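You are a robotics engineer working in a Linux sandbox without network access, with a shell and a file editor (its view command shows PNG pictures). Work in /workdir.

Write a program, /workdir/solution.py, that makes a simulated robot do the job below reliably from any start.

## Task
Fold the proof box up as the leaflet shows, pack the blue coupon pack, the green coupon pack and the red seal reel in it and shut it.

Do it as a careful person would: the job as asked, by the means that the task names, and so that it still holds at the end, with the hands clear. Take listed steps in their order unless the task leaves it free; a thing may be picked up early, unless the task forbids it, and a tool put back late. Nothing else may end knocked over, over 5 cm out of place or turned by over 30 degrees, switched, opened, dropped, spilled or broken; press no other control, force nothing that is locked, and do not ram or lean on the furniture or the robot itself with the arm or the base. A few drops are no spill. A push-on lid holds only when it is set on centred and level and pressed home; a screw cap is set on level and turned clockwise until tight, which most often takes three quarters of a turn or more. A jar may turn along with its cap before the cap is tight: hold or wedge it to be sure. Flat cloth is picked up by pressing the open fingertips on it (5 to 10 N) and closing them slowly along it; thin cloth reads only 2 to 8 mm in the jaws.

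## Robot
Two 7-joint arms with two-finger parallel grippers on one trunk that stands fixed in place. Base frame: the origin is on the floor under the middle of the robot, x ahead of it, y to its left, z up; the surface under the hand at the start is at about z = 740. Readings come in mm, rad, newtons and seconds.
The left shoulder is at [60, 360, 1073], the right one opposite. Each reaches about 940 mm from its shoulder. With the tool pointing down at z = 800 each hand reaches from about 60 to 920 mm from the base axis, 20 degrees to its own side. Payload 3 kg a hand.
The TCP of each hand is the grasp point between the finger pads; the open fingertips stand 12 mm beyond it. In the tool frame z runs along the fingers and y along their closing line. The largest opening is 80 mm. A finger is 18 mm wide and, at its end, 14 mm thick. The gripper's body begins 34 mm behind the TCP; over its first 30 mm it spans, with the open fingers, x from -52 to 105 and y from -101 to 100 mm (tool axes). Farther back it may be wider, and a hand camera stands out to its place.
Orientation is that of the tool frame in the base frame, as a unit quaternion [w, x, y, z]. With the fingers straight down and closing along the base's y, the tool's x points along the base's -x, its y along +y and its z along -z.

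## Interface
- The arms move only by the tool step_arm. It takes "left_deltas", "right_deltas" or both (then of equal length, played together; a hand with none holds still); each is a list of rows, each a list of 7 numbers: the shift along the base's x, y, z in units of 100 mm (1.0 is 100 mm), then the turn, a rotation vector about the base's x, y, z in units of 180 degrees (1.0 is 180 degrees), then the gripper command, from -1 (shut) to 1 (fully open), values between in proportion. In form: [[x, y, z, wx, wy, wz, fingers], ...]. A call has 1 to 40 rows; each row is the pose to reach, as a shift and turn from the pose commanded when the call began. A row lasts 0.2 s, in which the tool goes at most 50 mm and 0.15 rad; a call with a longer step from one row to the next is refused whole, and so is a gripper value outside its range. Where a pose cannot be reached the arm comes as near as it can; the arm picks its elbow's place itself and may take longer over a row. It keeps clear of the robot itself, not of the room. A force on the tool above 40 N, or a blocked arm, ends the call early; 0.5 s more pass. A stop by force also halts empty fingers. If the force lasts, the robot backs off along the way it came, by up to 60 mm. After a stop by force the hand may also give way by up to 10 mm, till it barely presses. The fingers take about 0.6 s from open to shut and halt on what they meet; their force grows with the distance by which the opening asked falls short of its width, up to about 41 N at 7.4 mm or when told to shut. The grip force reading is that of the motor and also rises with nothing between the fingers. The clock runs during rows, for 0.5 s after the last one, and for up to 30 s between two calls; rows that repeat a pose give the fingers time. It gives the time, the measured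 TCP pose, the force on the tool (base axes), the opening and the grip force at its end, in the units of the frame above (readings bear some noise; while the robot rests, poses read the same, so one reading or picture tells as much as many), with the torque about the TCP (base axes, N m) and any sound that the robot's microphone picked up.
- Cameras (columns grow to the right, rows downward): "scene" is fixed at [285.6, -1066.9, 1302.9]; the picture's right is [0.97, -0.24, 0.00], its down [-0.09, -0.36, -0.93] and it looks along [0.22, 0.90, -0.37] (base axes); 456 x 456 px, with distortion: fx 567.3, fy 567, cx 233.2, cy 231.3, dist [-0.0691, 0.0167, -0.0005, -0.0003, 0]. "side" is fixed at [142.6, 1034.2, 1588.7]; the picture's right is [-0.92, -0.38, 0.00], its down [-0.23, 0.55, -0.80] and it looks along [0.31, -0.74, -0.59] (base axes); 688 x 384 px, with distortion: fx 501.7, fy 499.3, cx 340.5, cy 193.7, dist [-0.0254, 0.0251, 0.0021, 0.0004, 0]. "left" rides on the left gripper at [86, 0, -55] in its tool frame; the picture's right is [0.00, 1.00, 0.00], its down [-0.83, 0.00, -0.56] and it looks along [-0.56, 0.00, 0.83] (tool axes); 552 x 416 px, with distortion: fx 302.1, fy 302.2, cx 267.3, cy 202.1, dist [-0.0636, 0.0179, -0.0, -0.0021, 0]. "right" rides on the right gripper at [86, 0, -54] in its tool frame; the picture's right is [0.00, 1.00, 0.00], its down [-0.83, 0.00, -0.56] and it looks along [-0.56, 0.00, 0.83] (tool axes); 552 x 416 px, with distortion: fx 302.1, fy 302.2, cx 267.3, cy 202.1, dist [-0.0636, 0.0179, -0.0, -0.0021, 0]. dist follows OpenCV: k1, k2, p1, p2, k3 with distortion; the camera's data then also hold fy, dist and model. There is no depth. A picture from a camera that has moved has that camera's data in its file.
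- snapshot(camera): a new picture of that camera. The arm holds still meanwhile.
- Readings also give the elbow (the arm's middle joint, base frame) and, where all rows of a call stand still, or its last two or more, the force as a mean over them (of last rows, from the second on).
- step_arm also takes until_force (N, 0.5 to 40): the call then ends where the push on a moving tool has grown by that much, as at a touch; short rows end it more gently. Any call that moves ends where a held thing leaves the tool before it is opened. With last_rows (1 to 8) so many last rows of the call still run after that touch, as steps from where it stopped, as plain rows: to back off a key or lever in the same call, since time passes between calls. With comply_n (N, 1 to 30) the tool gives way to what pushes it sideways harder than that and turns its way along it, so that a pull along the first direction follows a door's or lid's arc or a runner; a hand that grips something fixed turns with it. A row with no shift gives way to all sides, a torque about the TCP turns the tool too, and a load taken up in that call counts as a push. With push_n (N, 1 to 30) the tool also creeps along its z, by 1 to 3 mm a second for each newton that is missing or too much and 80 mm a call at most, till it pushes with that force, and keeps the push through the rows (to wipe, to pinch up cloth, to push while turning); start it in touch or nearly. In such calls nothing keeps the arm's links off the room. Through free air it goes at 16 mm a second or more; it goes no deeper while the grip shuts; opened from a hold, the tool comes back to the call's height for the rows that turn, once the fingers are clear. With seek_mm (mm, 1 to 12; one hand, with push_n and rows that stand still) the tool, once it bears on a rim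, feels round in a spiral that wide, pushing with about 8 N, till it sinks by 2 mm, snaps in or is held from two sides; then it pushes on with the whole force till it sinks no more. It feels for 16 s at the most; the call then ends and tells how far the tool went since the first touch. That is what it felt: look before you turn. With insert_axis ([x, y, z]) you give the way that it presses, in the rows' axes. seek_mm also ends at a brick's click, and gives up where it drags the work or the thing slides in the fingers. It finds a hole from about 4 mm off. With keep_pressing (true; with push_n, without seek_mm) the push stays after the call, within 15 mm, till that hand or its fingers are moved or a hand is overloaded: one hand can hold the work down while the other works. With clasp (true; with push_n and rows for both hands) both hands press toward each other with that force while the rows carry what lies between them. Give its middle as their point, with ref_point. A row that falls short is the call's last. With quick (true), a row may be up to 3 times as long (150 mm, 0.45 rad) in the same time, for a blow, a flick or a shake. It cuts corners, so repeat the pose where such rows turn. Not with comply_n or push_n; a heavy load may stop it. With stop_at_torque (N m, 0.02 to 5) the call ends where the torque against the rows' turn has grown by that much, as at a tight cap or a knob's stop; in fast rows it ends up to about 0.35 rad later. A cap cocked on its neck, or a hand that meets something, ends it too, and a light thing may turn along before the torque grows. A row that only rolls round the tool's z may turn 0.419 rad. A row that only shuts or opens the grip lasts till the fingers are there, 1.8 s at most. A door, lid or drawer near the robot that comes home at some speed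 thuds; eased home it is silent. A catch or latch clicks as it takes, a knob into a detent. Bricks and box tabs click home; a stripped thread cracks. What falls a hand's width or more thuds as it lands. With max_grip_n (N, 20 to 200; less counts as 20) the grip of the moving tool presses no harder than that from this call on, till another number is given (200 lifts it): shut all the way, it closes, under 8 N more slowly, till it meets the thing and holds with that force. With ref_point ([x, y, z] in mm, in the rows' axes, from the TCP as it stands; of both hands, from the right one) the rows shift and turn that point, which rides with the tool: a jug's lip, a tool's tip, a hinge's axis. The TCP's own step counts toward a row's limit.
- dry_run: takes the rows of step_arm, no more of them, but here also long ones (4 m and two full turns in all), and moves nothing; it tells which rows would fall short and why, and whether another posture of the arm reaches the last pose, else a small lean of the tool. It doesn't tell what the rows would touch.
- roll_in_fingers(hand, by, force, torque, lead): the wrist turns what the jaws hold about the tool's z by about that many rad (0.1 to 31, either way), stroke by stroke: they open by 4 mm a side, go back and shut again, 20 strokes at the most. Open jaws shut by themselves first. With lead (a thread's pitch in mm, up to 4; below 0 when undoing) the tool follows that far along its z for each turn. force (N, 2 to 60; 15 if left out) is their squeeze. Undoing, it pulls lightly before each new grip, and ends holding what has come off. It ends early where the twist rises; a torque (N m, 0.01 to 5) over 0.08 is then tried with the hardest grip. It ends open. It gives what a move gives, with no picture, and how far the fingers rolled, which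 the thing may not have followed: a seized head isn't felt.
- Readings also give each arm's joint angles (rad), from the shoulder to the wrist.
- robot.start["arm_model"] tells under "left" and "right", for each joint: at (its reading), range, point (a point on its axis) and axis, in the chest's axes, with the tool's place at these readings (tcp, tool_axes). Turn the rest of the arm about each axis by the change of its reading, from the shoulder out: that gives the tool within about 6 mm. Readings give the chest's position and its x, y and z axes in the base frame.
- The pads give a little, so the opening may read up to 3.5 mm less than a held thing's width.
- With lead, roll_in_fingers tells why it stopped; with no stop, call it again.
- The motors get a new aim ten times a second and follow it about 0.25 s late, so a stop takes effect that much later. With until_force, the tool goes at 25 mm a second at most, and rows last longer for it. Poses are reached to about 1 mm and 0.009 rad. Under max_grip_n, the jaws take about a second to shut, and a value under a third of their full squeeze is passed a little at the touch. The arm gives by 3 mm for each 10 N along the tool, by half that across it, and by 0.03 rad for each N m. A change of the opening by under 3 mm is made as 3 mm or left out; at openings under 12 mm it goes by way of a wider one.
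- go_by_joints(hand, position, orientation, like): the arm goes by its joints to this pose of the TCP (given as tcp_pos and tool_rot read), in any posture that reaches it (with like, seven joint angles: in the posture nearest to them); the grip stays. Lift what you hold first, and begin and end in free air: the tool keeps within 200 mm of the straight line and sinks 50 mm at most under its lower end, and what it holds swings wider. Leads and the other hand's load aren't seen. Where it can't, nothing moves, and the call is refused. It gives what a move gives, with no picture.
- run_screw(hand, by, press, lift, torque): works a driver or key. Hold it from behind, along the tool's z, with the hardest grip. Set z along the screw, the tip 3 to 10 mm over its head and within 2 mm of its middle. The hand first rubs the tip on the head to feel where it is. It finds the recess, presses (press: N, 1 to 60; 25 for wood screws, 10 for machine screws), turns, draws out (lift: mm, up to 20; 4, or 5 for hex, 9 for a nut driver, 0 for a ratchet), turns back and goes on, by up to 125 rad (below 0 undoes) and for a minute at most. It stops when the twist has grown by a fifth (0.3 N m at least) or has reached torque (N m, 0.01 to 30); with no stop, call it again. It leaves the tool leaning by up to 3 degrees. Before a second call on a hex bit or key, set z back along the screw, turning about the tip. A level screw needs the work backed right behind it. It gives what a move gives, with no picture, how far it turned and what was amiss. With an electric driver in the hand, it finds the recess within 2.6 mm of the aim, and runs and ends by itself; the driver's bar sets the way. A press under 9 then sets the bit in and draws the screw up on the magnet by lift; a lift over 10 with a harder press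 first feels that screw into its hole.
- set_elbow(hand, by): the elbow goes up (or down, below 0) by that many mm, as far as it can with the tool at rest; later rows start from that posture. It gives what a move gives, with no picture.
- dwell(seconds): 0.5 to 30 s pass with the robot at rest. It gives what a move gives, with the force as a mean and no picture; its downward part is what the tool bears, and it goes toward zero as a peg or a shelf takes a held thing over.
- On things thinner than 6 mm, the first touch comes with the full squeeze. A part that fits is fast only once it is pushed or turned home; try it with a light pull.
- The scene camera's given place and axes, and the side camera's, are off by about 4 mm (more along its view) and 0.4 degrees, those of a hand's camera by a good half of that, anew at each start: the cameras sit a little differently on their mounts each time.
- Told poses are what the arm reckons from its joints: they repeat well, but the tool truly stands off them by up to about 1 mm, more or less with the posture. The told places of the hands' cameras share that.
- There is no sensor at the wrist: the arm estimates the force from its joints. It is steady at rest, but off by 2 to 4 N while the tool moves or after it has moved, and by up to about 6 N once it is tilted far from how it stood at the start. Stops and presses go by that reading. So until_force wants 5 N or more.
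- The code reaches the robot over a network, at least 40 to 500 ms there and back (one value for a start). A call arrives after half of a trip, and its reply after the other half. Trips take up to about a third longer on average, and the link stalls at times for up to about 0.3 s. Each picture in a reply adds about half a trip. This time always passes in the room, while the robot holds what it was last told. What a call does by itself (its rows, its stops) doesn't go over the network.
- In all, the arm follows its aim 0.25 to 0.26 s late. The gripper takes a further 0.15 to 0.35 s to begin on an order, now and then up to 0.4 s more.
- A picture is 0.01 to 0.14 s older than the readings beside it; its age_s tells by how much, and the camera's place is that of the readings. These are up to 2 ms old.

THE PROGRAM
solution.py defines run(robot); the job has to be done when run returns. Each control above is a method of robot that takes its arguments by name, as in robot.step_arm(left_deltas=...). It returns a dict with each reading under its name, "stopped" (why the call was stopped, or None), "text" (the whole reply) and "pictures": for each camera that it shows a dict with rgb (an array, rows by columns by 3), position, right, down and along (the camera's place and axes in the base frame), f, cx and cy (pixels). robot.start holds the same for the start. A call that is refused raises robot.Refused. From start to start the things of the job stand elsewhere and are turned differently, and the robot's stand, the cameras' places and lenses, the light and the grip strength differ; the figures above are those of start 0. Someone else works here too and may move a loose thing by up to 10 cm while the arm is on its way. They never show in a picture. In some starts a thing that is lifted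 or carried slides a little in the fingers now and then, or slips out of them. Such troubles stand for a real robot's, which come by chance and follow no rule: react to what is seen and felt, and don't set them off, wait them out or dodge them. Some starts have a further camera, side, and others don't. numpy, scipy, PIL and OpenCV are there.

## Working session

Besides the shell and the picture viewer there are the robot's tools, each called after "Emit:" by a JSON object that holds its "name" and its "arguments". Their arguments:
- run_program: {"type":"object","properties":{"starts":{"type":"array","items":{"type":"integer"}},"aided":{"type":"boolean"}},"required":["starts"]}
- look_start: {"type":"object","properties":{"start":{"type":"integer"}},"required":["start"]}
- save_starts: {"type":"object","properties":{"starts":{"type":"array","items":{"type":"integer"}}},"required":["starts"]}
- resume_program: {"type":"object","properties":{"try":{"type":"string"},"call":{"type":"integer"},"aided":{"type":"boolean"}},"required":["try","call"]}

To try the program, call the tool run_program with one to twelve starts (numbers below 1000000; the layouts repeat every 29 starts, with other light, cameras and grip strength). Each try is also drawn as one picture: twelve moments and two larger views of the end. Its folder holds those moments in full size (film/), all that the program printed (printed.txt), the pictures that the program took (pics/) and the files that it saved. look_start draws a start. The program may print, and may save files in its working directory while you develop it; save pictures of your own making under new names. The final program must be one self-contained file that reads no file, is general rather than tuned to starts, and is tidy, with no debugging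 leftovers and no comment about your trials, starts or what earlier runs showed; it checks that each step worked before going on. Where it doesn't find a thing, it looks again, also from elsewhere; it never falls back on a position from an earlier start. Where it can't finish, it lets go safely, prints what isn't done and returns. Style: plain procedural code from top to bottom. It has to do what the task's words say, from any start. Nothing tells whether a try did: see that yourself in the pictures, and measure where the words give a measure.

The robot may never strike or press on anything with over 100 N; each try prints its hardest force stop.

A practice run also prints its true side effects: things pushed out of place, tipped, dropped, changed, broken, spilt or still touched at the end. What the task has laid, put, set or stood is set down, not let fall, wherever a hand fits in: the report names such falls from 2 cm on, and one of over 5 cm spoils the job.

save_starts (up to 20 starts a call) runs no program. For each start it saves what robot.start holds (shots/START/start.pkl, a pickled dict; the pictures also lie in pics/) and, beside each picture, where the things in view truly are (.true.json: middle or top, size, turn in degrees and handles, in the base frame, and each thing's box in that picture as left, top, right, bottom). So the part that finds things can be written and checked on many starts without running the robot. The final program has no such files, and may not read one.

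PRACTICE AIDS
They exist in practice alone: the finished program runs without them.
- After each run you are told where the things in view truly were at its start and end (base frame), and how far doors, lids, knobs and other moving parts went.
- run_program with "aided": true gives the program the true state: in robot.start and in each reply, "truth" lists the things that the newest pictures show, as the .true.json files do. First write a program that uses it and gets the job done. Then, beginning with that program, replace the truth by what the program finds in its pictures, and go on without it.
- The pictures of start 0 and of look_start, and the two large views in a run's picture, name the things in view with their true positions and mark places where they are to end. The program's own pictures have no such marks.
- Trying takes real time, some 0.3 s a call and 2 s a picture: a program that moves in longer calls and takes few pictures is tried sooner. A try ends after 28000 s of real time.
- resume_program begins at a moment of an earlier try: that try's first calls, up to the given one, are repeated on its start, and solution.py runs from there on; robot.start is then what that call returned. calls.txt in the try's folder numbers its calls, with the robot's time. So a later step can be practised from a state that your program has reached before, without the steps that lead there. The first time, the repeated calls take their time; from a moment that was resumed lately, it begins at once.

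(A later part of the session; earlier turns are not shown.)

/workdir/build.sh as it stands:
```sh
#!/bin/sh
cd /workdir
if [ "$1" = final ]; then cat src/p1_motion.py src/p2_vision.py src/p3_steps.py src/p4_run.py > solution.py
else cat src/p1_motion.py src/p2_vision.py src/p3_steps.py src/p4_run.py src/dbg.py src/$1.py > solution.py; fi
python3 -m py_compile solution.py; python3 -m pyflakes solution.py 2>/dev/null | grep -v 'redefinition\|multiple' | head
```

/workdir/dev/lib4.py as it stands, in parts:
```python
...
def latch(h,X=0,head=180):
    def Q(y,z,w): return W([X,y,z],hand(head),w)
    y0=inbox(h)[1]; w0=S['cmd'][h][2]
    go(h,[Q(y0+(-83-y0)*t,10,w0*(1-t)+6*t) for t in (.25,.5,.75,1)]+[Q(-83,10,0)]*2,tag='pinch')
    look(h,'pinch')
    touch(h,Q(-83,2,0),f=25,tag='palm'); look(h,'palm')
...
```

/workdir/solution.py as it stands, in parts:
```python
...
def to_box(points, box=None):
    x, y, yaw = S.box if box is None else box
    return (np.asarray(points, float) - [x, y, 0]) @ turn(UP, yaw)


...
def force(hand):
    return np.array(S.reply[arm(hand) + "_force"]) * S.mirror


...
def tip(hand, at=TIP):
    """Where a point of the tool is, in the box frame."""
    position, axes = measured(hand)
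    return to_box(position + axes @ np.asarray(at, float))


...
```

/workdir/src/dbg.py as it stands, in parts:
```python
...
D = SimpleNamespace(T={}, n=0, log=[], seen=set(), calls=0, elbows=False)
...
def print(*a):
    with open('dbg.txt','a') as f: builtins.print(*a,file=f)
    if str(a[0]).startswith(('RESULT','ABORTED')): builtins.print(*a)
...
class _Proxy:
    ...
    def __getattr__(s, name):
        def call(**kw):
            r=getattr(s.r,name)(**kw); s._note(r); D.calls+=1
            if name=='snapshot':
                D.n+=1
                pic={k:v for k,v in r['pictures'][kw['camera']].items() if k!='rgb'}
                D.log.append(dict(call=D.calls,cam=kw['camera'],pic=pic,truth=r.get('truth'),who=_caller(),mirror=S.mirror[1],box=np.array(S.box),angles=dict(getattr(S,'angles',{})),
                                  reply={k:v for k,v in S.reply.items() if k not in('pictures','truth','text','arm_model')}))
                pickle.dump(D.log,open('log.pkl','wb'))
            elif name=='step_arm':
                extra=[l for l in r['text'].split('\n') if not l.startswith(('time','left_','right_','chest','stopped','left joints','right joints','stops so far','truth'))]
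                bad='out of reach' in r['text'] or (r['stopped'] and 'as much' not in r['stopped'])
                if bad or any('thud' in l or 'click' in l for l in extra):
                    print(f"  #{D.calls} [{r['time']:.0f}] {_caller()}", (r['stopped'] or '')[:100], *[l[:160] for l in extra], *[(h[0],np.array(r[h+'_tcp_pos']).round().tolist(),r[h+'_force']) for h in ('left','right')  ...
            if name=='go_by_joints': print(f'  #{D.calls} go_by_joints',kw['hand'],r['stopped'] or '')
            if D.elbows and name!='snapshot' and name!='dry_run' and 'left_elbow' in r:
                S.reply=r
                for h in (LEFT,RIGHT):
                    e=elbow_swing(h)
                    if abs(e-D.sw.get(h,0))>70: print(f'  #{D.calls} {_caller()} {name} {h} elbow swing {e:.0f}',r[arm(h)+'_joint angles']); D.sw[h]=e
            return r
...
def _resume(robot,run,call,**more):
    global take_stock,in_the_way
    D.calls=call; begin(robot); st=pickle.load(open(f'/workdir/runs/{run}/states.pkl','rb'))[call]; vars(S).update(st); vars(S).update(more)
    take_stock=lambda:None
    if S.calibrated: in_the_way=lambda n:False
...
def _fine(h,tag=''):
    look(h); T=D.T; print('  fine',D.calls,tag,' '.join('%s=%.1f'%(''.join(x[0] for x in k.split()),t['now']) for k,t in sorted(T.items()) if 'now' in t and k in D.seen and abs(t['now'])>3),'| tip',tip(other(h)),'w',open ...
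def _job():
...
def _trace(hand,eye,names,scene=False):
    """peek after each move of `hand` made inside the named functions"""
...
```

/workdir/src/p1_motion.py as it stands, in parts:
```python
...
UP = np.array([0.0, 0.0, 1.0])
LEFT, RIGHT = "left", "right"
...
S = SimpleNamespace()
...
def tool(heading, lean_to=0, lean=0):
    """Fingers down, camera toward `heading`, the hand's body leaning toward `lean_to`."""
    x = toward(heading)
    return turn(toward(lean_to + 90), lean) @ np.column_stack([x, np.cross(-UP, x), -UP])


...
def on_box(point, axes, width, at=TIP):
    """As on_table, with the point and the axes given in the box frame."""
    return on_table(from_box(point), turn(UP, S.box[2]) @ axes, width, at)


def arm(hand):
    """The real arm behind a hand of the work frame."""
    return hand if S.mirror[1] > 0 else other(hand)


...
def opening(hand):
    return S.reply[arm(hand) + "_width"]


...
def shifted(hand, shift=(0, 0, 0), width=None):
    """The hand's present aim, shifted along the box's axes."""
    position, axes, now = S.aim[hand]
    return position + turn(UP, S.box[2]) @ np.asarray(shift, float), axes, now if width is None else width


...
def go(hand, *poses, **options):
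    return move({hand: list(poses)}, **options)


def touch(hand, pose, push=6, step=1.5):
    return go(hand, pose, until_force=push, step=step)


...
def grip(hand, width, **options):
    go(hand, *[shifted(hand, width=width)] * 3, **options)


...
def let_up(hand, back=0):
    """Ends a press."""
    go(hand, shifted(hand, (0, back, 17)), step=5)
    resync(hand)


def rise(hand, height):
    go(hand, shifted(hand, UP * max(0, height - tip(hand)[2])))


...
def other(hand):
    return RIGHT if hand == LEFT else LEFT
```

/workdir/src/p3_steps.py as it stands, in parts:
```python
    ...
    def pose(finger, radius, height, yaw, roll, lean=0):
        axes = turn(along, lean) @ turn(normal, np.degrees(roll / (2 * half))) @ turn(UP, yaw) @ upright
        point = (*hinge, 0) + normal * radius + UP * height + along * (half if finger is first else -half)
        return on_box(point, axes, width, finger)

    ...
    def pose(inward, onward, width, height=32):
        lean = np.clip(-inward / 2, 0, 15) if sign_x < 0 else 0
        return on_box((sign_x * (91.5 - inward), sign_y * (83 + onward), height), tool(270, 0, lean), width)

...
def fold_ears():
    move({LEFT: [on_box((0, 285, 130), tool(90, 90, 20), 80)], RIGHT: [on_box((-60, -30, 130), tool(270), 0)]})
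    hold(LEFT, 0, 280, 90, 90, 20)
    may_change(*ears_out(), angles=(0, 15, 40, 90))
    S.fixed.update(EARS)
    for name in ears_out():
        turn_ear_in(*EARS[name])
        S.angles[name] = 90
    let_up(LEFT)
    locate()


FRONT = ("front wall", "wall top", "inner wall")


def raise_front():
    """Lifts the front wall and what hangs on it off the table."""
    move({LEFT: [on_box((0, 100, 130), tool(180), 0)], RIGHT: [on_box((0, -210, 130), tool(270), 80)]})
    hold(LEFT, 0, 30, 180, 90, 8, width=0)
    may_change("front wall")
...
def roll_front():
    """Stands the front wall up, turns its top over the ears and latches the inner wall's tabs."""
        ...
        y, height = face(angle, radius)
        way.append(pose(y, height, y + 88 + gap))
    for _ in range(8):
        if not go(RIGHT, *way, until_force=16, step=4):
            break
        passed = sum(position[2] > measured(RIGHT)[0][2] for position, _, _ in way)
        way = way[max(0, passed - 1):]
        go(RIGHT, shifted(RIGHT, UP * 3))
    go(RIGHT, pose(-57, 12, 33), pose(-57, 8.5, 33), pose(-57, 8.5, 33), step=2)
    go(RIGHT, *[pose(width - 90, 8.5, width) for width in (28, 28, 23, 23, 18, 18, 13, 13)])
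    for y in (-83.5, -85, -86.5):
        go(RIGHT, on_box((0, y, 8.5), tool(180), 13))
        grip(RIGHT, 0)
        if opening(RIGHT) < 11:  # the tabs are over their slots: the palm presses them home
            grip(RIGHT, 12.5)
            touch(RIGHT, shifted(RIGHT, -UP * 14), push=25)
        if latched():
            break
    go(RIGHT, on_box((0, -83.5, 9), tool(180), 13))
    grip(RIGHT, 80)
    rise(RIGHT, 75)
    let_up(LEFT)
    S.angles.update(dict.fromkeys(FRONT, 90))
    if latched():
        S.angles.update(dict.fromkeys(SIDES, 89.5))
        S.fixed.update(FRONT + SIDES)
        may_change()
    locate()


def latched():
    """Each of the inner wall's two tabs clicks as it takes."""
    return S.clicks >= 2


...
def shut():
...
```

Emit:
{"name": "resume_program", "arguments": {"try": "runs/074_start3", "call": 182, "aided": true}}

```text
start 3: the program crashed; ended at 357 s after 24 calls; force stops 1, the hardest at 40 N; side effects: proof box front is still touched; proof box inner is still touched; proof box lid is still touched; picture: runs/075_start3/film.png
truly, at the start (base frame, mm): proof box middle [687.0, -70.0, 741.0], turned 11.0 degrees; blue coupon pack middle [582.0, 476.0, 750.0], turned 107.0 degrees; proof box inside top [687.0, -68.0, 743.0], turned 11.0 degrees; green coupon pack middle [789.0, 371.0, 750.0], turned 68.0 degrees; red seal reel middle [589.0, -322.0, 751.0], turned 131.0 degrees; proof box lid flap middle [627.0, 242.0, 741.0], turned to 0.0 degrees (shut 90.0, open 0.0); proof box left lid wing middle [542.0, 126.0, 741.0], turned to 0.0 degrees (shut 90.0, open 0.0); proof box lid middle [646.0, 142.0, 741.0], turned to 0.0 degrees (shut 90.0, open 0.0); proof box left side middle [573.0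, -92.0, 741.0], turned to 0.0 degrees (shut 90.0, open 0.0); proof box left front ear middle [595.0, -202.0, 741.0], turned to -0.0 degrees (shut 90.0, open 0.0); proof box right lid wing middle [749.0, 165.0, 741.0], turned to 0.0 degrees (shut 90.0, open 0.0); proof box left back ear middle [553.0, 16.0, 741.0], turned to 0.0 degrees (shut 90.0, open 0.0); proof box back wall middle [666.0, 39.0, 741.0], turned to -0.0 degrees (shut 90.0, open 0.0); proof box front wall middle [708.0, -179.0, 741.0], turned to -0.0 degrees (shut 90.0, open 0.0); proof box wall top middle [713.0, -206.0, 741.0], turned to -0.0 degrees (shut 90.0, open 0.0); proof box inner wall middle [718.0, -232.0, 741.0], turned to 0.0 degrees (shut 90.0, open 0.0)
truly, at the end (base frame, mm): proof box middle [572.0, -122.0, 742.0], turned 0.0 degrees; blue coupon pack middle [582.0, 476.0, 750.0], turned 107.0 degrees; proof box inside top [572.0, -120.0, 744.0], turned 0.0 degrees; green coupon pack middle [789.0, 371.0, 750.0], turned 68.0 degrees; red seal reel middle [588.0, -400.0, 751.0], turned 131.0 degrees; proof box front wall middle [573.0, -208.0, 766.0], turned to 89.9 degrees (shut 90.0, open 0.0); proof box inner wall middle [572.0, -202.0, 768.0], turned to 107.7 degrees (shut 90.0, open 0.0); proof box lid middle [570.0, 95.0, 741.0], turned to 0.7 degrees (shut 90.0, open 0.0); proof box wall top middle [572.0, -205.0, 791.0], turned to 72.5 degrees (shut 90.0, open 0.0); proof box left front ear middle [510.0, -206.0, 767.0], turned to 89.6 degrees (shut 90.0, open 0.0); proof box right front ear middle [635.0, -205.0, 767.0], turned to 89.6 degrees (shut 90.0, open 0.0); proof box back wall middle [571.0, -11.0, 742.0], turned to -0.7 degrees (shut 90.0, open 0.0); proof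 box right lid wing middle [676.0, 99.0, 742.0], turned to 0.4 degrees (shut 90.0, open 0.0); proof box left lid wing middle [465.0, 97.0, 742.0], turned to 0.4 degrees (shut 90.0, open 0.0); proof box lid flap middle [569.0, 196.0, 742.0], turned to 0.2 degrees (shut 90.0, open 0.0); proof box left side middle [480.0, -122.0, 766.0], turned to 88.4 degrees (shut 90.0, open 0.0)
truly, parts that move: proof box lid flap turns from 90 (shut) to 0 (open) degrees: 0 at the start, 0 to 0.2 on the way, 0.2 at the end; proof box left lid wing turns from 90 (shut) to 0 (open) degrees: 0 at the start, 0 to 0.4 on the way, 0.4 at the end; proof box lid turns from 90 (shut) to 0 (open) degrees: 0 at the start, -0.2 to 0.7 on the way, 0.7 at the end; proof box left side turns from 90 (shut) to 0 (open) degrees: 0 at the start, 0 to 143.5 on the way, 88.4 at the end; proof box left front ear turns from 90 (shut) to 0 (open) degrees: -0 at the start, -20.7 to 143.2 on the way, 89.6 at the end; proof box right lid wing turns from 90 (shut) to 0 (open) degrees: 0 at the start, 0 to 0.4 on the way, 0.4 at the end; proof box left back ear turns from 90 (shut) to 0 (open) degrees: 0 at the start, -20.7 to 152.6 on the way, 88.3 at the end; proof box back wall turns from 90 (shut) to 0 (open) degrees: -0 at the start, -0.8 to 0.4 on the way, -0.7 at the end
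Traceback (most recent call last):
  File "solution.py", line 1434, in run
    roll_front()
    ~~~~~~~~~~^^
  File "solution.py", line 1062, in roll_front
    grip(RIGHT, 0)
    ~~~~^^^^^^^^^^
  File "solution.py", line 188, in grip
    go(hand, *[shifted(hand, width=width)] * 3, **options)
    ~~^^^^^^^^^^^^^^^^^^^^^^^^^^^^^^^^^^^^^^^^^^^^^^^^^^^^
  File "solution.py", line 176, in go
    return move({hand: list(poses)}, **options)
  File "solution.py", line 1425, in traced
    r=inner(ways,**kw)
  File "solution.py", line 171, in move
    raise Trouble(stopped or "a pose is out of reach")
<run_path>.Trouble: stopped in row 2 (left hand): the force on the tool passed its limit at 40 N (the readings are from after the stop); the commanded pose is now the measured one
```

```bash
cd /workdir; cut -c1-230 runs/075_start3/dbg.txt
```

```text
  fine 189 L1037  fw=15.1 lbe=88.3 lfe=82.9 rbe=87.7 wt=5.2 | tip [   0.  -220.    24.7] w 0.0 [-0.9 -3.2  1.4] clicks 0
  fine 191 L1038  fw=15.1 lbe=88.3 lfe=82.9 rbe=87.7 wt=5.2 | tip [   0.2 -214.9    9.6] w 0.0 [-1.4 -1.8  0.9] clicks 0
  fine 193 L1043  fw=80.6 iw=6.7 lbe=88.3 lfe=88.0 rfe=88.0 wt=13.3 | tip [   0.3 -103.    88.2] w 0.0 [-2.2 -4.9  0.5] clicks 0
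  fine 195 L1045  fw=91.7 iw=21.4 lfe=103.7 ls=83.5 rfe=103.9 rs=83.4 wt=60.4 | tip [  0.1 -54.6  57.9] w 0.0 [-0.8 -8.9  5.2] clicks 0
  fine 197 L1046  fw=82.3 iw=23.5 lfe=90.1 ls=84.6 rfe=89.8 wt=69.4 | tip [  0.1 -76.6  57. ] w 56.0 [-0.3 -1.2  3.7] clicks 0
  fine 199 L1053  fw=88.8 iw=55.6 lfe=89.5 ls=90.0 rfe=89.5 rs=90.0 wt=97.3 | tip [  0.7 -74.6  14.4] w 27.8 [ 0.  -2.4  5.3] clicks 0
  fine 201 L1058  fw=88.4 iw=53.2 lfe=89.5 ls=90.0 rfe=89.5 rs=90.0 wt=96.6 | tip [  0.3 -72.2   8.2] w 33.0 [-0.4 -0.6  2.7] clicks 0
  fine 203 L1059  fw=89.1 iw=99.4 lfe=89.6 ls=89.5 rfe=89.6 wt=72.7 | tip [  0.4 -81.6   8.1] w 15.1 [0.5 1.7 1.2] clicks 0
  fine 205 L1061  fw=89.2 iw=99.6 lfe=89.6 ls=89.5 rfe=89.6 wt=72.6 | tip [  0.4 -81.6   8.1] w 15.0 [0.5 1.5 1.1] clicks 0
  #206 [357] roll_front/grip/traced stopped in row 2 (left hand): the force on the tool passed its limit at 40 N (the readings are from  ('r', [571.0, -205.0, 759.0], [0.2, -1.9, 0.8])
```

```bash
cd /workdir; python3 - <<'E'
s=open('src/p3_steps.py').read()
i=s.index('    go(RIGHT, pose(-57, 12, 33)'); j=s.index('    S.angles.update(dict.fromkeys(FRONT, 90))')
new='''    let_up(LEFT)
    go(RIGHT, pose(-57, 12, 33), pose(-57, 8.5, 33), pose(-57, 8.5, 33), step=2)
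    go(RIGHT, *[pose(width - 89, 8.5, width) for width in (28, 28, 23, 23, 18, 18, 14, 14)])
    for preload in (2.5, 4, 1.5, 5.5):
        with suppress(Trouble):
            latch(preload)
        if latched():
            break
    grip(RIGHT, 80)
    rise(RIGHT, 75)
'''
s=s[:i]+new+s[j:]
s=s.replace('''def latched():''','''def latch(preload):
    """The palm bears on the wall top while the jaws bring the tabs over their slots, then presses them home."""
    go(RIGHT, *[on_box((0, -83, 8.5), tool(180), 16)] * 2)
    touch(RIGHT, shifted(RIGHT, -UP * 8), push=8)
    go(RIGHT, shifted(RIGHT, -UP * preload))
    grip(RIGHT, 0)
    grip(RIGHT, 13)
    touch(RIGHT, shifted(RIGHT, -UP * 12), push=22)


def latched():''')
open('src/p3_steps.py','w').write(s)
E
cat > src/t3.py <<'E'
def run(robot):
    _resume(robot,'074_start3',182); _trace(RIGHT,LEFT,['latch'])
    try: roll_front()
    except Trouble as t: print('T',t)
E
./build.sh t3
```

```text
(no output)
```

Emit:
{"name": "resume_program", "arguments": {"try": "runs/074_start3", "call": 182, "aided": true}}

```text
start 3: the program ran to its end; ended at 387 s after 44 calls; force stops 0; side effects: none; picture: runs/076_start3/film.png
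truly, at the start (base frame, mm): proof box middle [687.0, -70.0, 741.0], turned 11.0 degrees; blue coupon pack middle [582.0, 476.0, 750.0], turned 107.0 degrees; proof box inside top [687.0, -68.0, 743.0], turned 11.0 degrees; green coupon pack middle [789.0, 371.0, 750.0], turned 68.0 degrees; red seal reel middle [589.0, -322.0, 751.0], turned 131.0 degrees; proof box lid flap middle [627.0, 242.0, 741.0], turned to 0.0 degrees (shut 90.0, open 0.0); proof box left lid wing middle [542.0, 126.0, 741.0], turned to 0.0 degrees (shut 90.0, open 0.0); proof box lid middle [646.0, 142.0, 741.0], turned to 0.0 degrees (shut 90.0, open 0.0); proof box left side middle [573.0, -92.0, 741.0], turned to 0.0 degrees (shut 90.0, open 0.0); proof box left front ear middle [595.0, -202.0, 741.0], turned to -0.0 degrees (shut 90.0, open 0.0); proof box right lid wing middle [749.0, 165.0, 741.0], turned to 0.0 degrees (shut 90.0, open 0.0); proof box left back ear middle [553.0, 16.0, 741.0], turned to 0.0 degrees (shut 90.0, open 0.0); proof box back wall middle [666.0, 39.0, 741.0], turned to -0.0 degrees (shut 90.0, open 0.0); proof box front wall middle [708.0, -179.0, 741.0], turned to -0.0 degrees (shut 90.0, open 0.0); proof box wall top middle [713.0, -206.0, 741.0], turned to -0.0 degrees (shut 90.0, open 0.0); proof box inner wall middle [718.0, -232.0, 741.0], turned to 0.0 degrees (shut 90.0, open 0.0)
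truly, at the end (base frame, mm): proof box middle [568.0, -121.0, 741.0], turned 1.0 degrees; blue coupon pack middle [582.0, 476.0, 750.0], turned 107.0 degrees; proof box inside top [568.0, -119.0, 743.0], turned 1.0 degrees; green coupon pack middle [789.0, 371.0, 750.0], turned 68.0 degrees; red seal reel middle [588.0, -400.0, 751.0], turned 131.0 degrees; proof box wall top middle [569.0, -204.0, 790.0], turned to 88.2 degrees (shut 90.0, open 0.0); proof box inner wall middle [569.0, -200.0, 766.0], turned to 90.9 degrees (shut 90.0, open 0.0); proof box front wall middle [569.0, -208.0, 766.0], turned to 89.4 degrees (shut 90.0, open 0.0); proof box right front ear middle [632.0, -203.0, 766.0], turned to 89.6 degrees (shut 90.0, open 0.0); proof box left front ear middle [507.0, -205.0, 766.0], turned to 89.6 degrees (shut 90.0, open 0.0); proof box right side middle [660.0, -120.0, 766.0], turned to 89.1 degrees (shut 90.0, open 0.0); proof box lid middle [566.0, 96.0, 741.0], turned to 0.0 degrees (shut 90.0, open 0.0); proof box left side middle [476.0, -122.0, 766.0], turned to 89.1 degrees (shut 90.0, open 0.0); proof box right lid wing middle [671.0, 100.0, 742.0], turned to 0.1 degrees (shut 90.0, open 0.0); proof box right back ear middle [632.0, -35.0, 766.0], turned to 86.9 degrees (shut 90.0, open 0.0); proof box lid flap middle [564.0, 197.0, 742.0], turned to 0.2 degrees (shut 90.0, open 0.0)
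truly, parts that move: proof box lid flap turns from 90 (shut) to 0 (open) degrees: 0 at the start, 0 to 0.2 on the way, 0.2 at the end; proof box left lid wing turns from 90 (shut) to 0 (open) degrees: 0 at the start, 0 to 0.2 on the way, 0.2 at the end; proof box lid turns from 90 (shut) to 0 (open) degrees: 0 at the start, 0 to 0.1 on the way, 0 at the end; proof box left side turns from 90 (shut) to 0 (open) degrees: 0 at the start, 0 to 90.1 on the way, 89.1 at the end; proof box left front ear turns from 90 (shut) to 0 (open) degrees: -0 at the start, -0 to 104.4 on the way, 89.6 at the end; proof box right lid wing turns from 90 (shut) to 0 (open) degrees: 0 at the start, 0 to 0.1 on the way, 0.1 at the end; proof box left back ear turns from 90 (shut) to 0 (open) degrees: 0 at the start, 0 to 88.3 on the way, 87.5 at the end; proof box back wall turns from 90 (shut) to 0 (open) degrees: -0 at the start, -0.4 to 0.3 on the way, -0 at the end
```

```bash
cd /workdir; cut -c1-230 runs/076_start3/dbg.txt
```

```text
  fine 198 L1078  fw=88.9 iw=93.0 lfe=89.5 ls=88.4 rfe=89.5 wt=76.3 | tip [  1.  -81.9   8.7] w 17.3 [ 0.  -1.1  2.4] clicks 0
  fine 200 L1079 STOP fw=88.9 iw=93.3 lfe=89.5 ls=88.3 rfe=89.5 wt=76.1 | tip [  0.9 -82.    8.6] w 17.2 [ 0.  -1.5  0.5] clicks 0
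  fine 202 L1080  fw=88.9 iw=93.5 lfe=89.5 ls=88.3 rfe=89.5 wt=76.1 | tip [  1.1 -81.8   8.4] w 17.2 [0.2 0.3 3.6] clicks 0
  fine 204 L1081  fw=89.9 iw=108.6 lfe=89.6 ls=88.4 rfe=89.6 rs=89.2 wt=71.6 | tip [  1.3 -82.1   8.2] w 8.9 [ 0.1 -1.4  3.9] clicks 0
  fine 206 L1082  fw=89.2 iw=101.0 lfe=89.6 ls=88.3 rfe=89.6 wt=71.9 | tip [  1.1 -81.8   8.3] w 14.7 [-0.7 -1.6  0.7] clicks 0
  fine 208 L1083 STOP fw=89.3 iw=101.2 lfe=89.6 rfe=89.6 rs=89.1 wt=71.8 | tip [  2.1 -82.6   6.7] w 14.7 [-1.  -1.1  2.7] clicks 0
  fine 210 L1078  fw=89.3 iw=101.3 lfe=89.6 rfe=89.6 rs=89.1 wt=71.7 | tip [ -1.5 -82.5   7.6] w 14.6 [-0.8 -1.7  0.6] clicks 0
  fine 212 L1079 STOP fw=89.3 iw=101.5 lfe=89.6 rfe=89.6 rs=89.1 wt=71.6 | tip [ -0.8 -82.9   6.6] w 14.6 [-1.4 -1.5  1.1] clicks 0
  fine 214 L1080  fw=89.3 iw=101.6 lfe=89.6 rfe=89.6 rs=89.0 wt=71.6 | tip [ -0.3 -82.5   6.6] w 14.6 [-3.  -2.8  9.5] clicks 0
  fine 216 L1081  fw=89.9 iw=107.4 lfe=89.6 ls=88.5 rfe=89.6 rs=89.0 wt=72.8 | tip [ -0.6 -82.6   6.6] w 9.0 [-1.5 -3.7  8.8] clicks 0
  fine 218 L1082  fw=89.6 iw=103.5 lfe=89.6 ls=88.5 rfe=89.6 rs=89.0 wt=75.4 | tip [ -0.8 -82.3   6.5] w 13.0 [ 1.  -1.5  0. ] clicks 0
  #219 [377] roll_front/latch/traced stopped in row 6 (right hand): the force on the tool changed by as much as was asked; the commanded  heard: click, click ('r', [569.0, -203.0, 757.0], [-0.6, -1.0, 1.5])
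  fine 220 L1083 STOP fw=89.4 iw=90.9 lfe=89.6 ls=89.1 rfe=89.6 rs=89.1 wt=88.2 | tip [ -0.7 -82.2   4.8] w 13.0 [-0.6 -1.   1.5] clicks 2
#226 roll_front: [ 567.5 -120.6    0.8] err [-0.8  0.2  0.1] |  | TRUE fw=89 iw=91 lfe=90 ls=89 rbe=87 rfe=90 rs=89 wt=88
```

```bash
cd /workdir; python3 - <<'E'
s=open('src/p3_steps.py').read()
i=s.index('def latch(preload)'); j=s.index('def latched():')
s=s[:i]+'''def latch(preload):
    """The palm bears on the wall top while the jaws bring the tabs to their slots; then it presses them home."""
    touch(RIGHT, shifted(RIGHT, -UP * 12), push=22)
    if not latched():
        go(RIGHT, shifted(RIGHT, -UP * preload))
        grip(RIGHT, 0)
        grip(RIGHT, 13)
        touch(RIGHT, shifted(RIGHT, -UP * 12), push=22)


'''+s[j:]
s=s.replace('''    for preload in (2.5, 4, 1.5, 5.5):
        with suppress(Trouble):
            latch(preload)
        if latched():
            break
''','''    for preload in (4.5, 6, 3, 7):
        if not latched():
            with suppress(Trouble):
                latch(preload)
''')
open('src/p3_steps.py','w').write(s)
E
./build.sh t3
```

```text
(no output)
```

Emit:
{"name": "resume_program", "arguments": {"try": "runs/074_start3", "call": 182, "aided": true}}

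```text
start 3: the program ran to its end; ended at 405 s after 60 calls; force stops 0; side effects: none; picture: runs/077_start3/film.png
truly, at the start (base frame, mm): proof box middle [687.0, -70.0, 741.0], turned 11.0 degrees; blue coupon pack middle [582.0, 476.0, 750.0], turned 107.0 degrees; proof box inside top [687.0, -68.0, 743.0], turned 11.0 degrees; green coupon pack middle [789.0, 371.0, 750.0], turned 68.0 degrees; red seal reel middle [589.0, -322.0, 751.0], turned 131.0 degrees; proof box lid flap middle [627.0, 242.0, 741.0], turned to 0.0 degrees (shut 90.0, open 0.0); proof box left lid wing middle [542.0, 126.0, 741.0], turned to 0.0 degrees (shut 90.0, open 0.0); proof box lid middle [646.0, 142.0, 741.0], turned to 0.0 degrees (shut 90.0, open 0.0); proof box left side middle [573.0, -92.0, 741.0], turned to 0.0 degrees (shut 90.0, open 0.0); proof box left front ear middle [595.0, -202.0, 741.0], turned to -0.0 degrees (shut 90.0, open 0.0); proof box right lid wing middle [749.0, 165.0, 741.0], turned to 0.0 degrees (shut 90.0, open 0.0); proof box left back ear middle [553.0, 16.0, 741.0], turned to 0.0 degrees (shut 90.0, open 0.0); proof box back wall middle [666.0, 39.0, 741.0], turned to -0.0 degrees (shut 90.0, open 0.0); proof box front wall middle [708.0, -179.0, 741.0], turned to -0.0 degrees (shut 90.0, open 0.0); proof box wall top middle [713.0, -206.0, 741.0], turned to -0.0 degrees (shut 90.0, open 0.0); proof box inner wall middle [718.0, -232.0, 741.0], turned to 0.0 degrees (shut 90.0, open 0.0)
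truly, at the end (base frame, mm): proof box middle [571.0, -119.0, 742.0], turned 0.0 degrees; blue coupon pack middle [582.0, 476.0, 750.0], turned 107.0 degrees; proof box inside top [571.0, -117.0, 743.0], turned 0.0 degrees; green coupon pack middle [789.0, 371.0, 750.0], turned 68.0 degrees; red seal reel middle [588.0, -400.0, 751.0], turned 131.0 degrees; proof box wall top middle [572.0, -203.0, 790.0], turned to 87.6 degrees (shut 90.0, open 0.0); proof box inner wall middle [572.0, -199.0, 766.0], turned to 91.6 degrees (shut 90.0, open 0.0); proof box front wall middle [572.0, -206.0, 766.0], turned to 89.4 degrees (shut 90.0, open 0.0); proof box right front ear middle [635.0, -202.0, 766.0], turned to 89.6 degrees (shut 90.0, open 0.0); proof box left front ear middle [509.0, -203.0, 766.0], turned to 89.6 degrees (shut 90.0, open 0.0); proof box right side middle [663.0, -118.0, 766.0], turned to 89.1 degrees (shut 90.0, open 0.0); proof box lid middle [570.0, 97.0, 741.0], turned to 0.1 degrees (shut 90.0, open 0.0); proof box left side middle [479.0, -120.0, 766.0], turned to 89.1 degrees (shut 90.0, open 0.0); proof box right back ear middle [636.0, -34.0, 766.0], turned to 86.8 degrees (shut 90.0, open 0.0); proof box right lid wing middle [675.0, 101.0, 742.0], turned to 0.1 degrees (shut 90.0, open 0.0); proof box back wall middle [570.0, -8.0, 742.0], turned to -0.1 degrees (shut 90.0, open 0.0)
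truly, parts that move: proof box lid flap turns from 90 (shut) to 0 (open) degrees: 0 at the start, 0 to 0.2 on the way, 0.2 at the end; proof box left lid wing turns from 90 (shut) to 0 (open) degrees: 0 at the start, 0 to 0.2 on the way, 0.2 at the end; proof box lid turns from 90 (shut) to 0 (open) degrees: 0 at the start, -0.4 to 0.1 on the way, 0.1 at the end; proof box left side turns from 90 (shut) to 0 (open) degrees: 0 at the start, 0 to 90 on the way, 89.1 at the end; proof box left front ear turns from 90 (shut) to 0 (open) degrees: -0 at the start, -0 to 102.9 on the way, 89.6 at the end; proof box right lid wing turns from 90 (shut) to 0 (open) degrees: 0 at the start, 0 to 0.2 on the way, 0.1 at the end; proof box left back ear turns from 90 (shut) to 0 (open) degrees: 0 at the start, 0 to 88.3 on the way, 87.4 at the end; proof box back wall turns from 90 (shut) to 0 (open) degrees: -0 at the start, -0.8 to 0.2 on the way, -0.1 at the end
```

```bash
cd /workdir; cut -c1-230 runs/077_start3/dbg.txt; sed -n 500,540p runs/074_start27/calls.txt | cut -d' ' -f1,2| tr '\n' ';'; python3 dev/m.py 4 0.8 74_27:f-3,f-2,f-1,-7,-6,-5,-4,-3
```

```text
  fine 198 L1077 STOP fw=89.1 iw=97.7 lfe=89.5 ls=88.3 rfe=89.5 wt=73.7 | tip [  0.5 -81.6   8.8] w 15.8 [-0.4 -2.5 -0.5] clicks 0
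  fine 200 L1079  fw=89.1 iw=97.7 lfe=89.5 ls=88.3 rfe=89.5 rs=89.0 wt=73.6 | tip [  0.9 -81.3   7.7] w 15.8 [-3.  -2.9  7.3] clicks 0
  fine 202 L1080  fw=89.9 iw=109.3 lfe=89.6 ls=88.4 rfe=89.6 rs=88.4 wt=70.9 | tip [  1.  -81.4   7.3] w 9.0 [ 1.1 -0.4  5.2] clicks 0
  fine 204 L1081  fw=89.2 iw=101.0 lfe=89.6 ls=88.3 rfe=89.6 rs=88.4 wt=71.8 | tip [  0.8 -81.4   7.4] w 14.7 [ 0.2 -1.5  0.5] clicks 0
  fine 206 L1082 STOP fw=89.3 iw=101.2 lfe=89.6 ls=88.2 rfe=89.6 rs=88.3 wt=71.8 | tip [  1.2 -81.2   6.5] w 14.7 [ 0.1 -1.8  2.9] clicks 0
  fine 208 L1077 STOP fw=89.3 iw=101.3 lfe=89.6 ls=88.3 rfe=89.6 rs=88.3 wt=71.7 | tip [  1.6 -81.3   6.5] w 14.6 [ 1.1 -2.3  2.3] clicks 0
  fine 210 L1079  fw=89.3 iw=101.4 lfe=89.6 ls=88.2 rfe=89.6 rs=88.3 wt=71.7 | tip [  1.5 -81.4   6.5] w 14.6 [-0.2 -2.4 14.2] clicks 0
  fine 212 L1080  fw=89.5 iw=104.9 lfe=89.6 ls=88.3 rfe=89.6 wt=70.2 | tip [  1.7 -82.3   6.7] w 12.7 [-1.  -4.7 11.8] clicks 0
  fine 214 L1081  fw=89.6 iw=106.9 lfe=89.7 ls=88.3 rfe=89.6 wt=70.1 | tip [  1.4 -82.4   7. ] w 13.4 [ 0.3 -2.6  0.8] clicks 0
  fine 216 L1082 STOP fw=89.6 iw=106.5 lfe=89.6 ls=88.3 rfe=89.6 rs=88.4 wt=70.3 | tip [  1.9 -82.    7. ] w 13.4 [-0.6 -2.4  1.1] clicks 0
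  fine 218 L1077 STOP fw=89.6 iw=106.1 lfe=89.6 ls=88.3 rfe=89.6 rs=88.4 wt=70.4 | tip [  1.4 -81.3   6.5] w 13.4 [ 0.2 -3.5  1.9] clicks 0
  fine 220 L1079  fw=89.6 iw=106.0 lfe=89.6 ls=88.3 rfe=89.6 rs=88.3 wt=70.4 | tip [  1.4 -81.3   6.5] w 13.4 [ 1.6 -2.8  5.9] clicks 0
  fine 222 L1080  fw=89.9 iw=108.6 lfe=89.6 ls=88.4 rfe=89.6 rs=88.4 wt=71.5 | tip [  0.9 -82.5   6.6] w 8.9 [ 1.  -5.3  9.6] clicks 0
  fine 224 L1081  fw=89.8 iw=108.4 lfe=89.6 ls=88.4 rfe=89.6 wt=69.8 | tip [  0.8 -82.5   6.7] w 12.9 [ 0.8 -2.8  0.5] clicks 0
  fine 226 L1082 STOP fw=89.7 iw=108.2 lfe=89.6 ls=88.4 rfe=89.6 rs=88.4 wt=69.9 | tip [  1.3 -82.2   6.7] w 12.9 [ 0.9 -2.5  0.8] clicks 0
  fine 228 L1077 STOP fw=89.7 iw=108.0 lfe=89.6 ls=88.4 rfe=89.6 rs=88.4 wt=70.0 | tip [  1.3 -81.5   6.9] w 12.9 [-0.5 -2.1  3.3] clicks 0
  fine 230 L1079  fw=89.7 iw=107.7 lfe=89.6 ls=88.3 rfe=89.6 rs=88.4 wt=70.2 | tip [  2.2 -80.8   6.6] w 12.9 [-3.  -3.4 16.8] clicks 0
  fine 232 L1080  fw=90.0 iw=108.1 lfe=89.6 ls=88.4 rfe=89.6 rs=88.5 wt=72.2 | tip [  2.5 -81.2   6.6] w 9.0 [-3.5 -3.9 16.9] clicks 0
  fine 234 L1081  fw=89.6 iw=104.7 lfe=89.6 ls=88.5 rfe=89.6 rs=88.5 wt=74.1 | tip [  2.3 -80.9   6.6] w 13.0 [-1.1 -2.   0.9] clicks 0
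  #235 [396] roll_front/latch/traced stopped in row 4 (right hand): the force on the tool changed by as much as was asked; the commanded  heard: click, click ('r', [572.0, -202.0, 757.0], [-1.7, -1.0, 3.1])
  fine 236 L1082 STOP fw=89.4 iw=91.6 lfe=89.6 ls=89.1 rfe=89.6 rs=89.1 wt=87.6 | tip [  1.8 -81.2   4.8] w 13.0 [-1.7 -1.   3.1] clicks 2
#242 roll_front: [ 570.4 -119.4    0.5] err [-1.  -0.4  0. ] |  | TRUE fw=89 iw=92 lfe=90 ls=89 rbe=87 rfe=90 rs=89 wt=88
500 850.7;501 850.9;502 854.5;503 855.8;504 856.8;505 858.5;506 859.8;507 861.2;508 862.4;509 864.2;510 865.1;511 866.4;512 870.0;513 870.9;514 871.8;515 872.6;516 873.7;517 874.8;518 875.9;519 876.9;520 878.0;521 879.1;522 881.4;523 885.2;524 886.7;525 887.8;526 890.1;527 893.6;528 895.3;529 896.3;530 897.9;531 900.3;532 911.0;533 912.5;534 913.5;535 917.0;536 917.2;537 917.5;538 921.1;539 922.8;540 923.9;(730, 2048, 3) 8
```

View /workdir/dev/a.png

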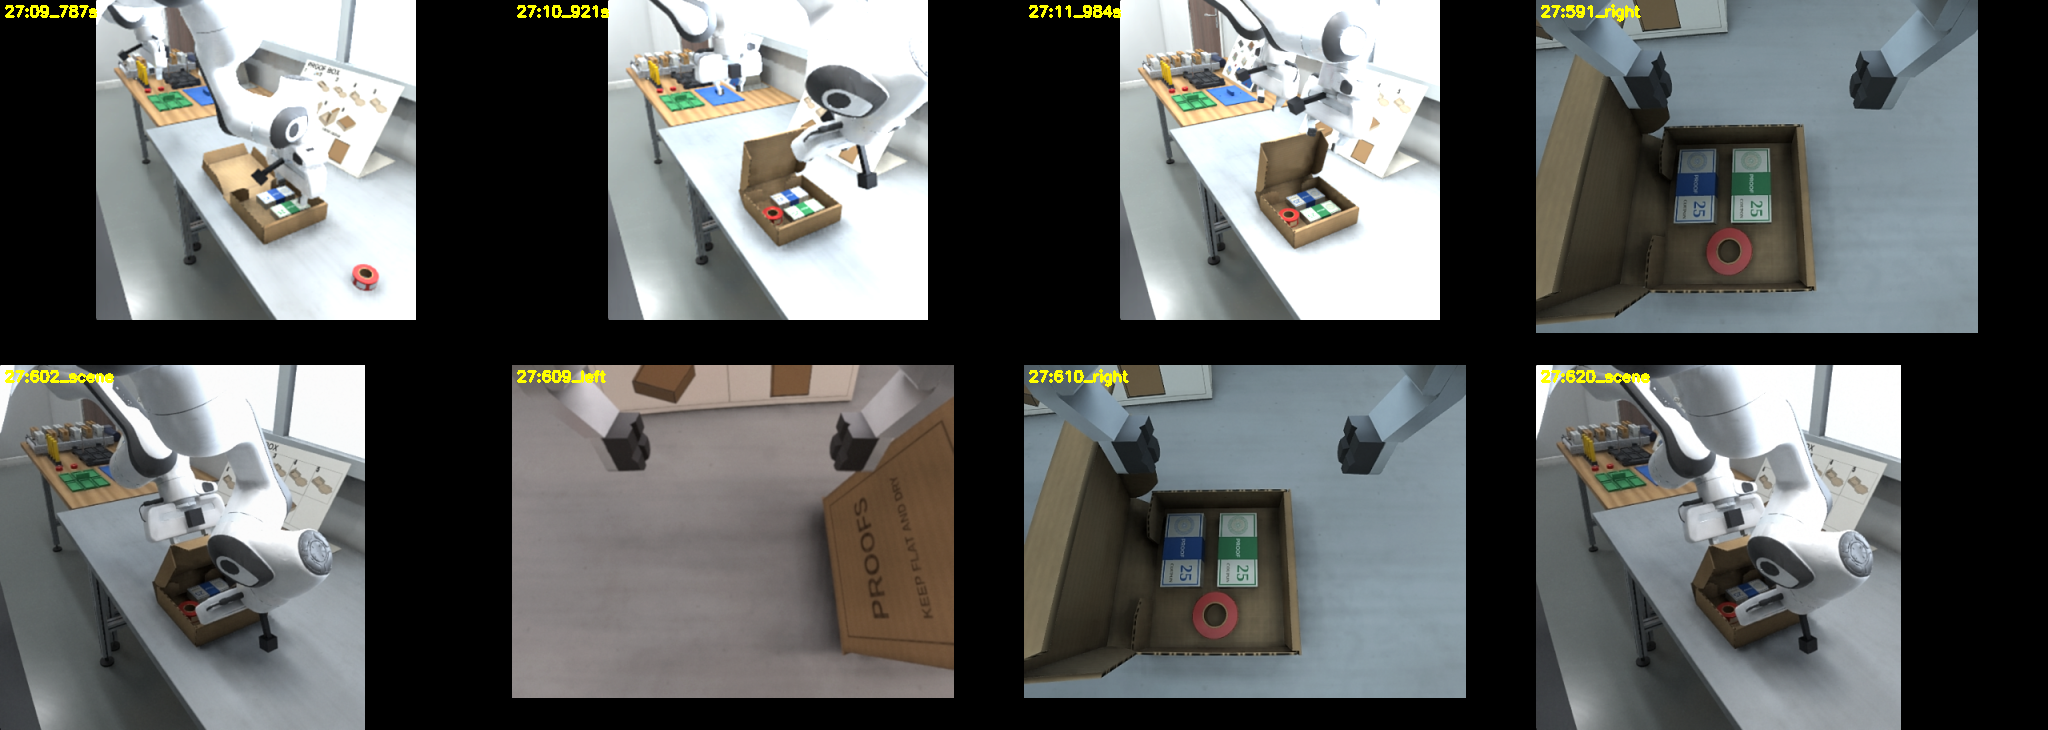

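```bash
cd /workdir; python3 - <<'E'
s=open('src/p3_steps.py').read()
i=s.index('def latch(preload)'); j=s.index('def latched():')
s=s[:i]+'''def latch():
    """The jaws bring the tabs to their slots and hold them there lightly while the palm presses them home."""
    go(RIGHT, *[on_box((0, -83, 9.5), tool(180), 16)] * 2, max_grip_n=200)
    grip(RIGHT, 0)
    grip(RIGHT, 0, max_grip_n=20)
    touch(RIGHT, shifted(RIGHT, -UP * 15), push=28)
    grip(RIGHT, 13, max_grip_n=200)
    touch(RIGHT, shifted(RIGHT, -UP * 12), push=22)


'''+s[j:]
s=s.replace('''    for preload in (4.5, 6, 3, 7):
        if not latched():
            with suppress(Trouble):
                latch(preload)
''','''    for _ in range(6):
        if not latched():
            with suppress(Trouble):
                latch()
''')
open('src/p3_steps.py','w').write(s)
s=open('src/dbg.py').read()
s=s.replace("'w',opening(other(h)),","'w',opening(other(h)),S.reply[arm(other(h))+'_grip_force'],")
open('src/dbg.py','w').write(s)
E
./build.sh t3
```

```text
(no output)
```

Emit:
{"name": "resume_program", "arguments": {"try": "runs/074_start3", "call": 182, "aided": true}}

```text
start 3: the program ran to its end; ended at 375 s after 32 calls; force stops 0; side effects: none; picture: runs/078_start3/film.png
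truly, at the start (base frame, mm): proof box middle [687.0, -70.0, 741.0], turned 11.0 degrees; blue coupon pack middle [582.0, 476.0, 750.0], turned 107.0 degrees; proof box inside top [687.0, -68.0, 743.0], turned 11.0 degrees; green coupon pack middle [789.0, 371.0, 750.0], turned 68.0 degrees; red seal reel middle [589.0, -322.0, 751.0], turned 131.0 degrees; proof box lid flap middle [627.0, 242.0, 741.0], turned to 0.0 degrees (shut 90.0, open 0.0); proof box left lid wing middle [542.0, 126.0, 741.0], turned to 0.0 degrees (shut 90.0, open 0.0); proof box lid middle [646.0, 142.0, 741.0], turned to 0.0 degrees (shut 90.0, open 0.0); proof box left side middle [573.0, -92.0, 741.0], turned to 0.0 degrees (shut 90.0, open 0.0); proof box left front ear middle [595.0, -202.0, 741.0], turned to -0.0 degrees (shut 90.0, open 0.0); proof box right lid wing middle [749.0, 165.0, 741.0], turned to 0.0 degrees (shut 90.0, open 0.0); proof box left back ear middle [553.0, 16.0, 741.0], turned to 0.0 degrees (shut 90.0, open 0.0); proof box back wall middle [666.0, 39.0, 741.0], turned to -0.0 degrees (shut 90.0, open 0.0); proof box front wall middle [708.0, -179.0, 741.0], turned to -0.0 degrees (shut 90.0, open 0.0); proof box wall top middle [713.0, -206.0, 741.0], turned to -0.0 degrees (shut 90.0, open 0.0); proof box inner wall middle [718.0, -232.0, 741.0], turned to 0.0 degrees (shut 90.0, open 0.0)
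truly, at the end (base frame, mm): proof box middle [572.0, -119.0, 742.0], turned 1.0 degrees; blue coupon pack middle [582.0, 476.0, 750.0], turned 107.0 degrees; proof box inside top [572.0, -118.0, 743.0], turned 1.0 degrees; green coupon pack middle [789.0, 371.0, 750.0], turned 68.0 degrees; red seal reel middle [588.0, -400.0, 751.0], turned 131.0 degrees; proof box wall top middle [573.0, -203.0, 790.0], turned to 89.4 degrees (shut 90.0, open 0.0); proof box inner wall middle [573.0, -199.0, 766.0], turned to 89.7 degrees (shut 90.0, open 0.0); proof box front wall middle [573.0, -206.0, 766.0], turned to 89.4 degrees (shut 90.0, open 0.0); proof box right front ear middle [636.0, -202.0, 766.0], turned to 89.6 degrees (shut 90.0, open 0.0); proof box left front ear middle [511.0, -203.0, 766.0], turned to 89.6 degrees (shut 90.0, open 0.0); proof box right side middle [664.0, -118.0, 766.0], turned to 89.2 degrees (shut 90.0, open 0.0); proof box lid middle [570.0, 97.0, 741.0], turned to 0.0 degrees (shut 90.0, open 0.0); proof box left side middle [480.0, -120.0, 766.0], turned to 89.2 degrees (shut 90.0, open 0.0); proof box right back ear middle [636.0, -34.0, 766.0], turned to 87.0 degrees (shut 90.0, open 0.0); proof box right lid wing middle [676.0, 101.0, 742.0], turned to 0.2 degrees (shut 90.0, open 0.0); proof box back wall middle [571.0, -8.0, 742.0], turned to -0.0 degrees (shut 90.0, open 0.0)
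truly, parts that move: proof box lid flap turns from 90 (shut) to 0 (open) degrees: 0 at the start, 0 to 0.2 on the way, 0.2 at the end; proof box left lid wing turns from 90 (shut) to 0 (open) degrees: 0 at the start, 0 to 0.2 on the way, 0.2 at the end; proof box lid turns from 90 (shut) to 0 (open) degrees: 0 at the start, -0.1 to 0.1 on the way, 0 at the end; proof box left side turns from 90 (shut) to 0 (open) degrees: 0 at the start, 0 to 90 on the way, 89.2 at the end; proof box left front ear turns from 90 (shut) to 0 (open) degrees: -0 at the start, -0 to 102.9 on the way, 89.6 at the end; proof box right lid wing turns from 90 (shut) to 0 (open) degrees: 0 at the start, 0 to 0.2 on the way, 0.2 at the end; proof box left back ear turns from 90 (shut) to 0 (open) degrees: 0 at the start, 0 to 88.3 on the way, 87.5 at the end; proof box back wall turns from 90 (shut) to 0 (open) degrees: -0 at the start, -0.7 to -0 on the way, -0 at the end
```

```bash
cd /workdir; cut -c1-230 runs/078_start3/dbg.txt | sed 's/[lr]fe=[0-9.]* //g; s/[lr]s=[0-9.]* //g'
```

```text
  fine 198 L1077  fw=88.8 iw=92.2 wt=76.8 | tip [  0.9 -82.9   9.5] w 17.4 7.6 [ 0.1 -2.7  0.4] clicks 0
  fine 200 L1078  fw=89.8 iw=106.4 wt=73.9 | tip [  0.4 -82.4   9.7] w 9.0 36.9 [-0.7 -1.6  0.2] clicks 0
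  fine 202 L1079  fw=89.8 iw=106.2 wt=74.0 | tip [  0.4 -82.6   9.7] w 9.2 18.6 [-0.6 -1.7 -1.2] clicks 0
  #203 [361] roll_front/latch/traced  heard: click, click ('r', [573.0, -203.0, 757.0], [-5.9, -3.1, 21.8])
  fine 204 L1080  fw=89.6 iw=99.3 wt=81.2 | tip [  2.7 -82.1   5.4] w 9.2 21.4 [-5.9 -3.1 21.8] clicks 2
  fine 206 L1081  fw=89.5 iw=97.7 wt=81.4 | tip [  2.7 -82.1   5.5] w 13.2 0.1 [ 1.2 -1.6  0.4] clicks 2
  fine 208 L1082 STOP fw=89.4 iw=89.7 wt=89.4 | tip [  3.2 -81.2   4.7] w 13.2 0.0 [-0.4 -2.4  2.5] clicks 2
#214 roll_front: [ 571.5 -119.5    0.7] err [-0.7 -0.2  0.1] |  | TRUE fw=89 iw=90 rbe=87 wt=89
```

```bash
cd /workdir; sed -i 's/touch(RIGHT, shifted(RIGHT, -UP \* 15), push=28)/touch(RIGHT, shifted(RIGHT, -UP * 18), push=28)/' src/p3_steps.py
cat >> src/dbg.py <<'E'
def _lidtrace(names):
    global move
    inner=move
    def traced(ways,**kw):
        try: r=inner(ways,**kw)
        finally:
            st=[f for f in traceback.extract_stack() if f.name in names]
            if st and sum(f.name=='traced' for f in traceback.extract_stack())==1 and not any(f.name in('start_lid','hold_tray','locate') for f in traceback.extract_stack()):
                S.robot.snapshot(camera='scene'); T=D.T; m=S.mirror
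                g=lambda n:(round(T[n]['now'],1) if n in D.seen else None)
                pv=lambda n:(to_box((np.array(T[n]['pivot'])-UP*740)*m)[1:] if n in D.seen else None)
                print(f'  {D.calls} L{st[-1].lineno}',list(ways)[0][0],'bw',g('back wall'),'lid',g('lid'),'lf',g('lid flap'),'fwY',pv('front wall'),'flaphinge',pv('lid flap'),'L',tip(LEFT,(-9,0,12))[1:],force(LEFT)[1:],'R',tip(RIGHT,(-9,0,12))[1:],force(RIGHT)[1:])
        return r
    move=traced
E
python3 - <<'E'
s=open('/workdir/src/dbg.py').read()
s=s.replace("pic={k:v for k,v in r['pictures'][kw['camera']].items() if k!='rgb'}","pic={k:v for k,v in r['pictures'][kw['camera']].items() if k!='rgb'}")
open('/workdir/src/dbg.py','w').write(s)
E
cat > src/t3.py <<'E'
def run(robot):
    _resume(robot,'074_start27',501); _lidtrace(['shut'])
    try: shut()
    except Trouble as t: print('T',t)
E
./build.sh t3; grep -n 'def shut' solution.py
```

```text
1168:def shut():
```

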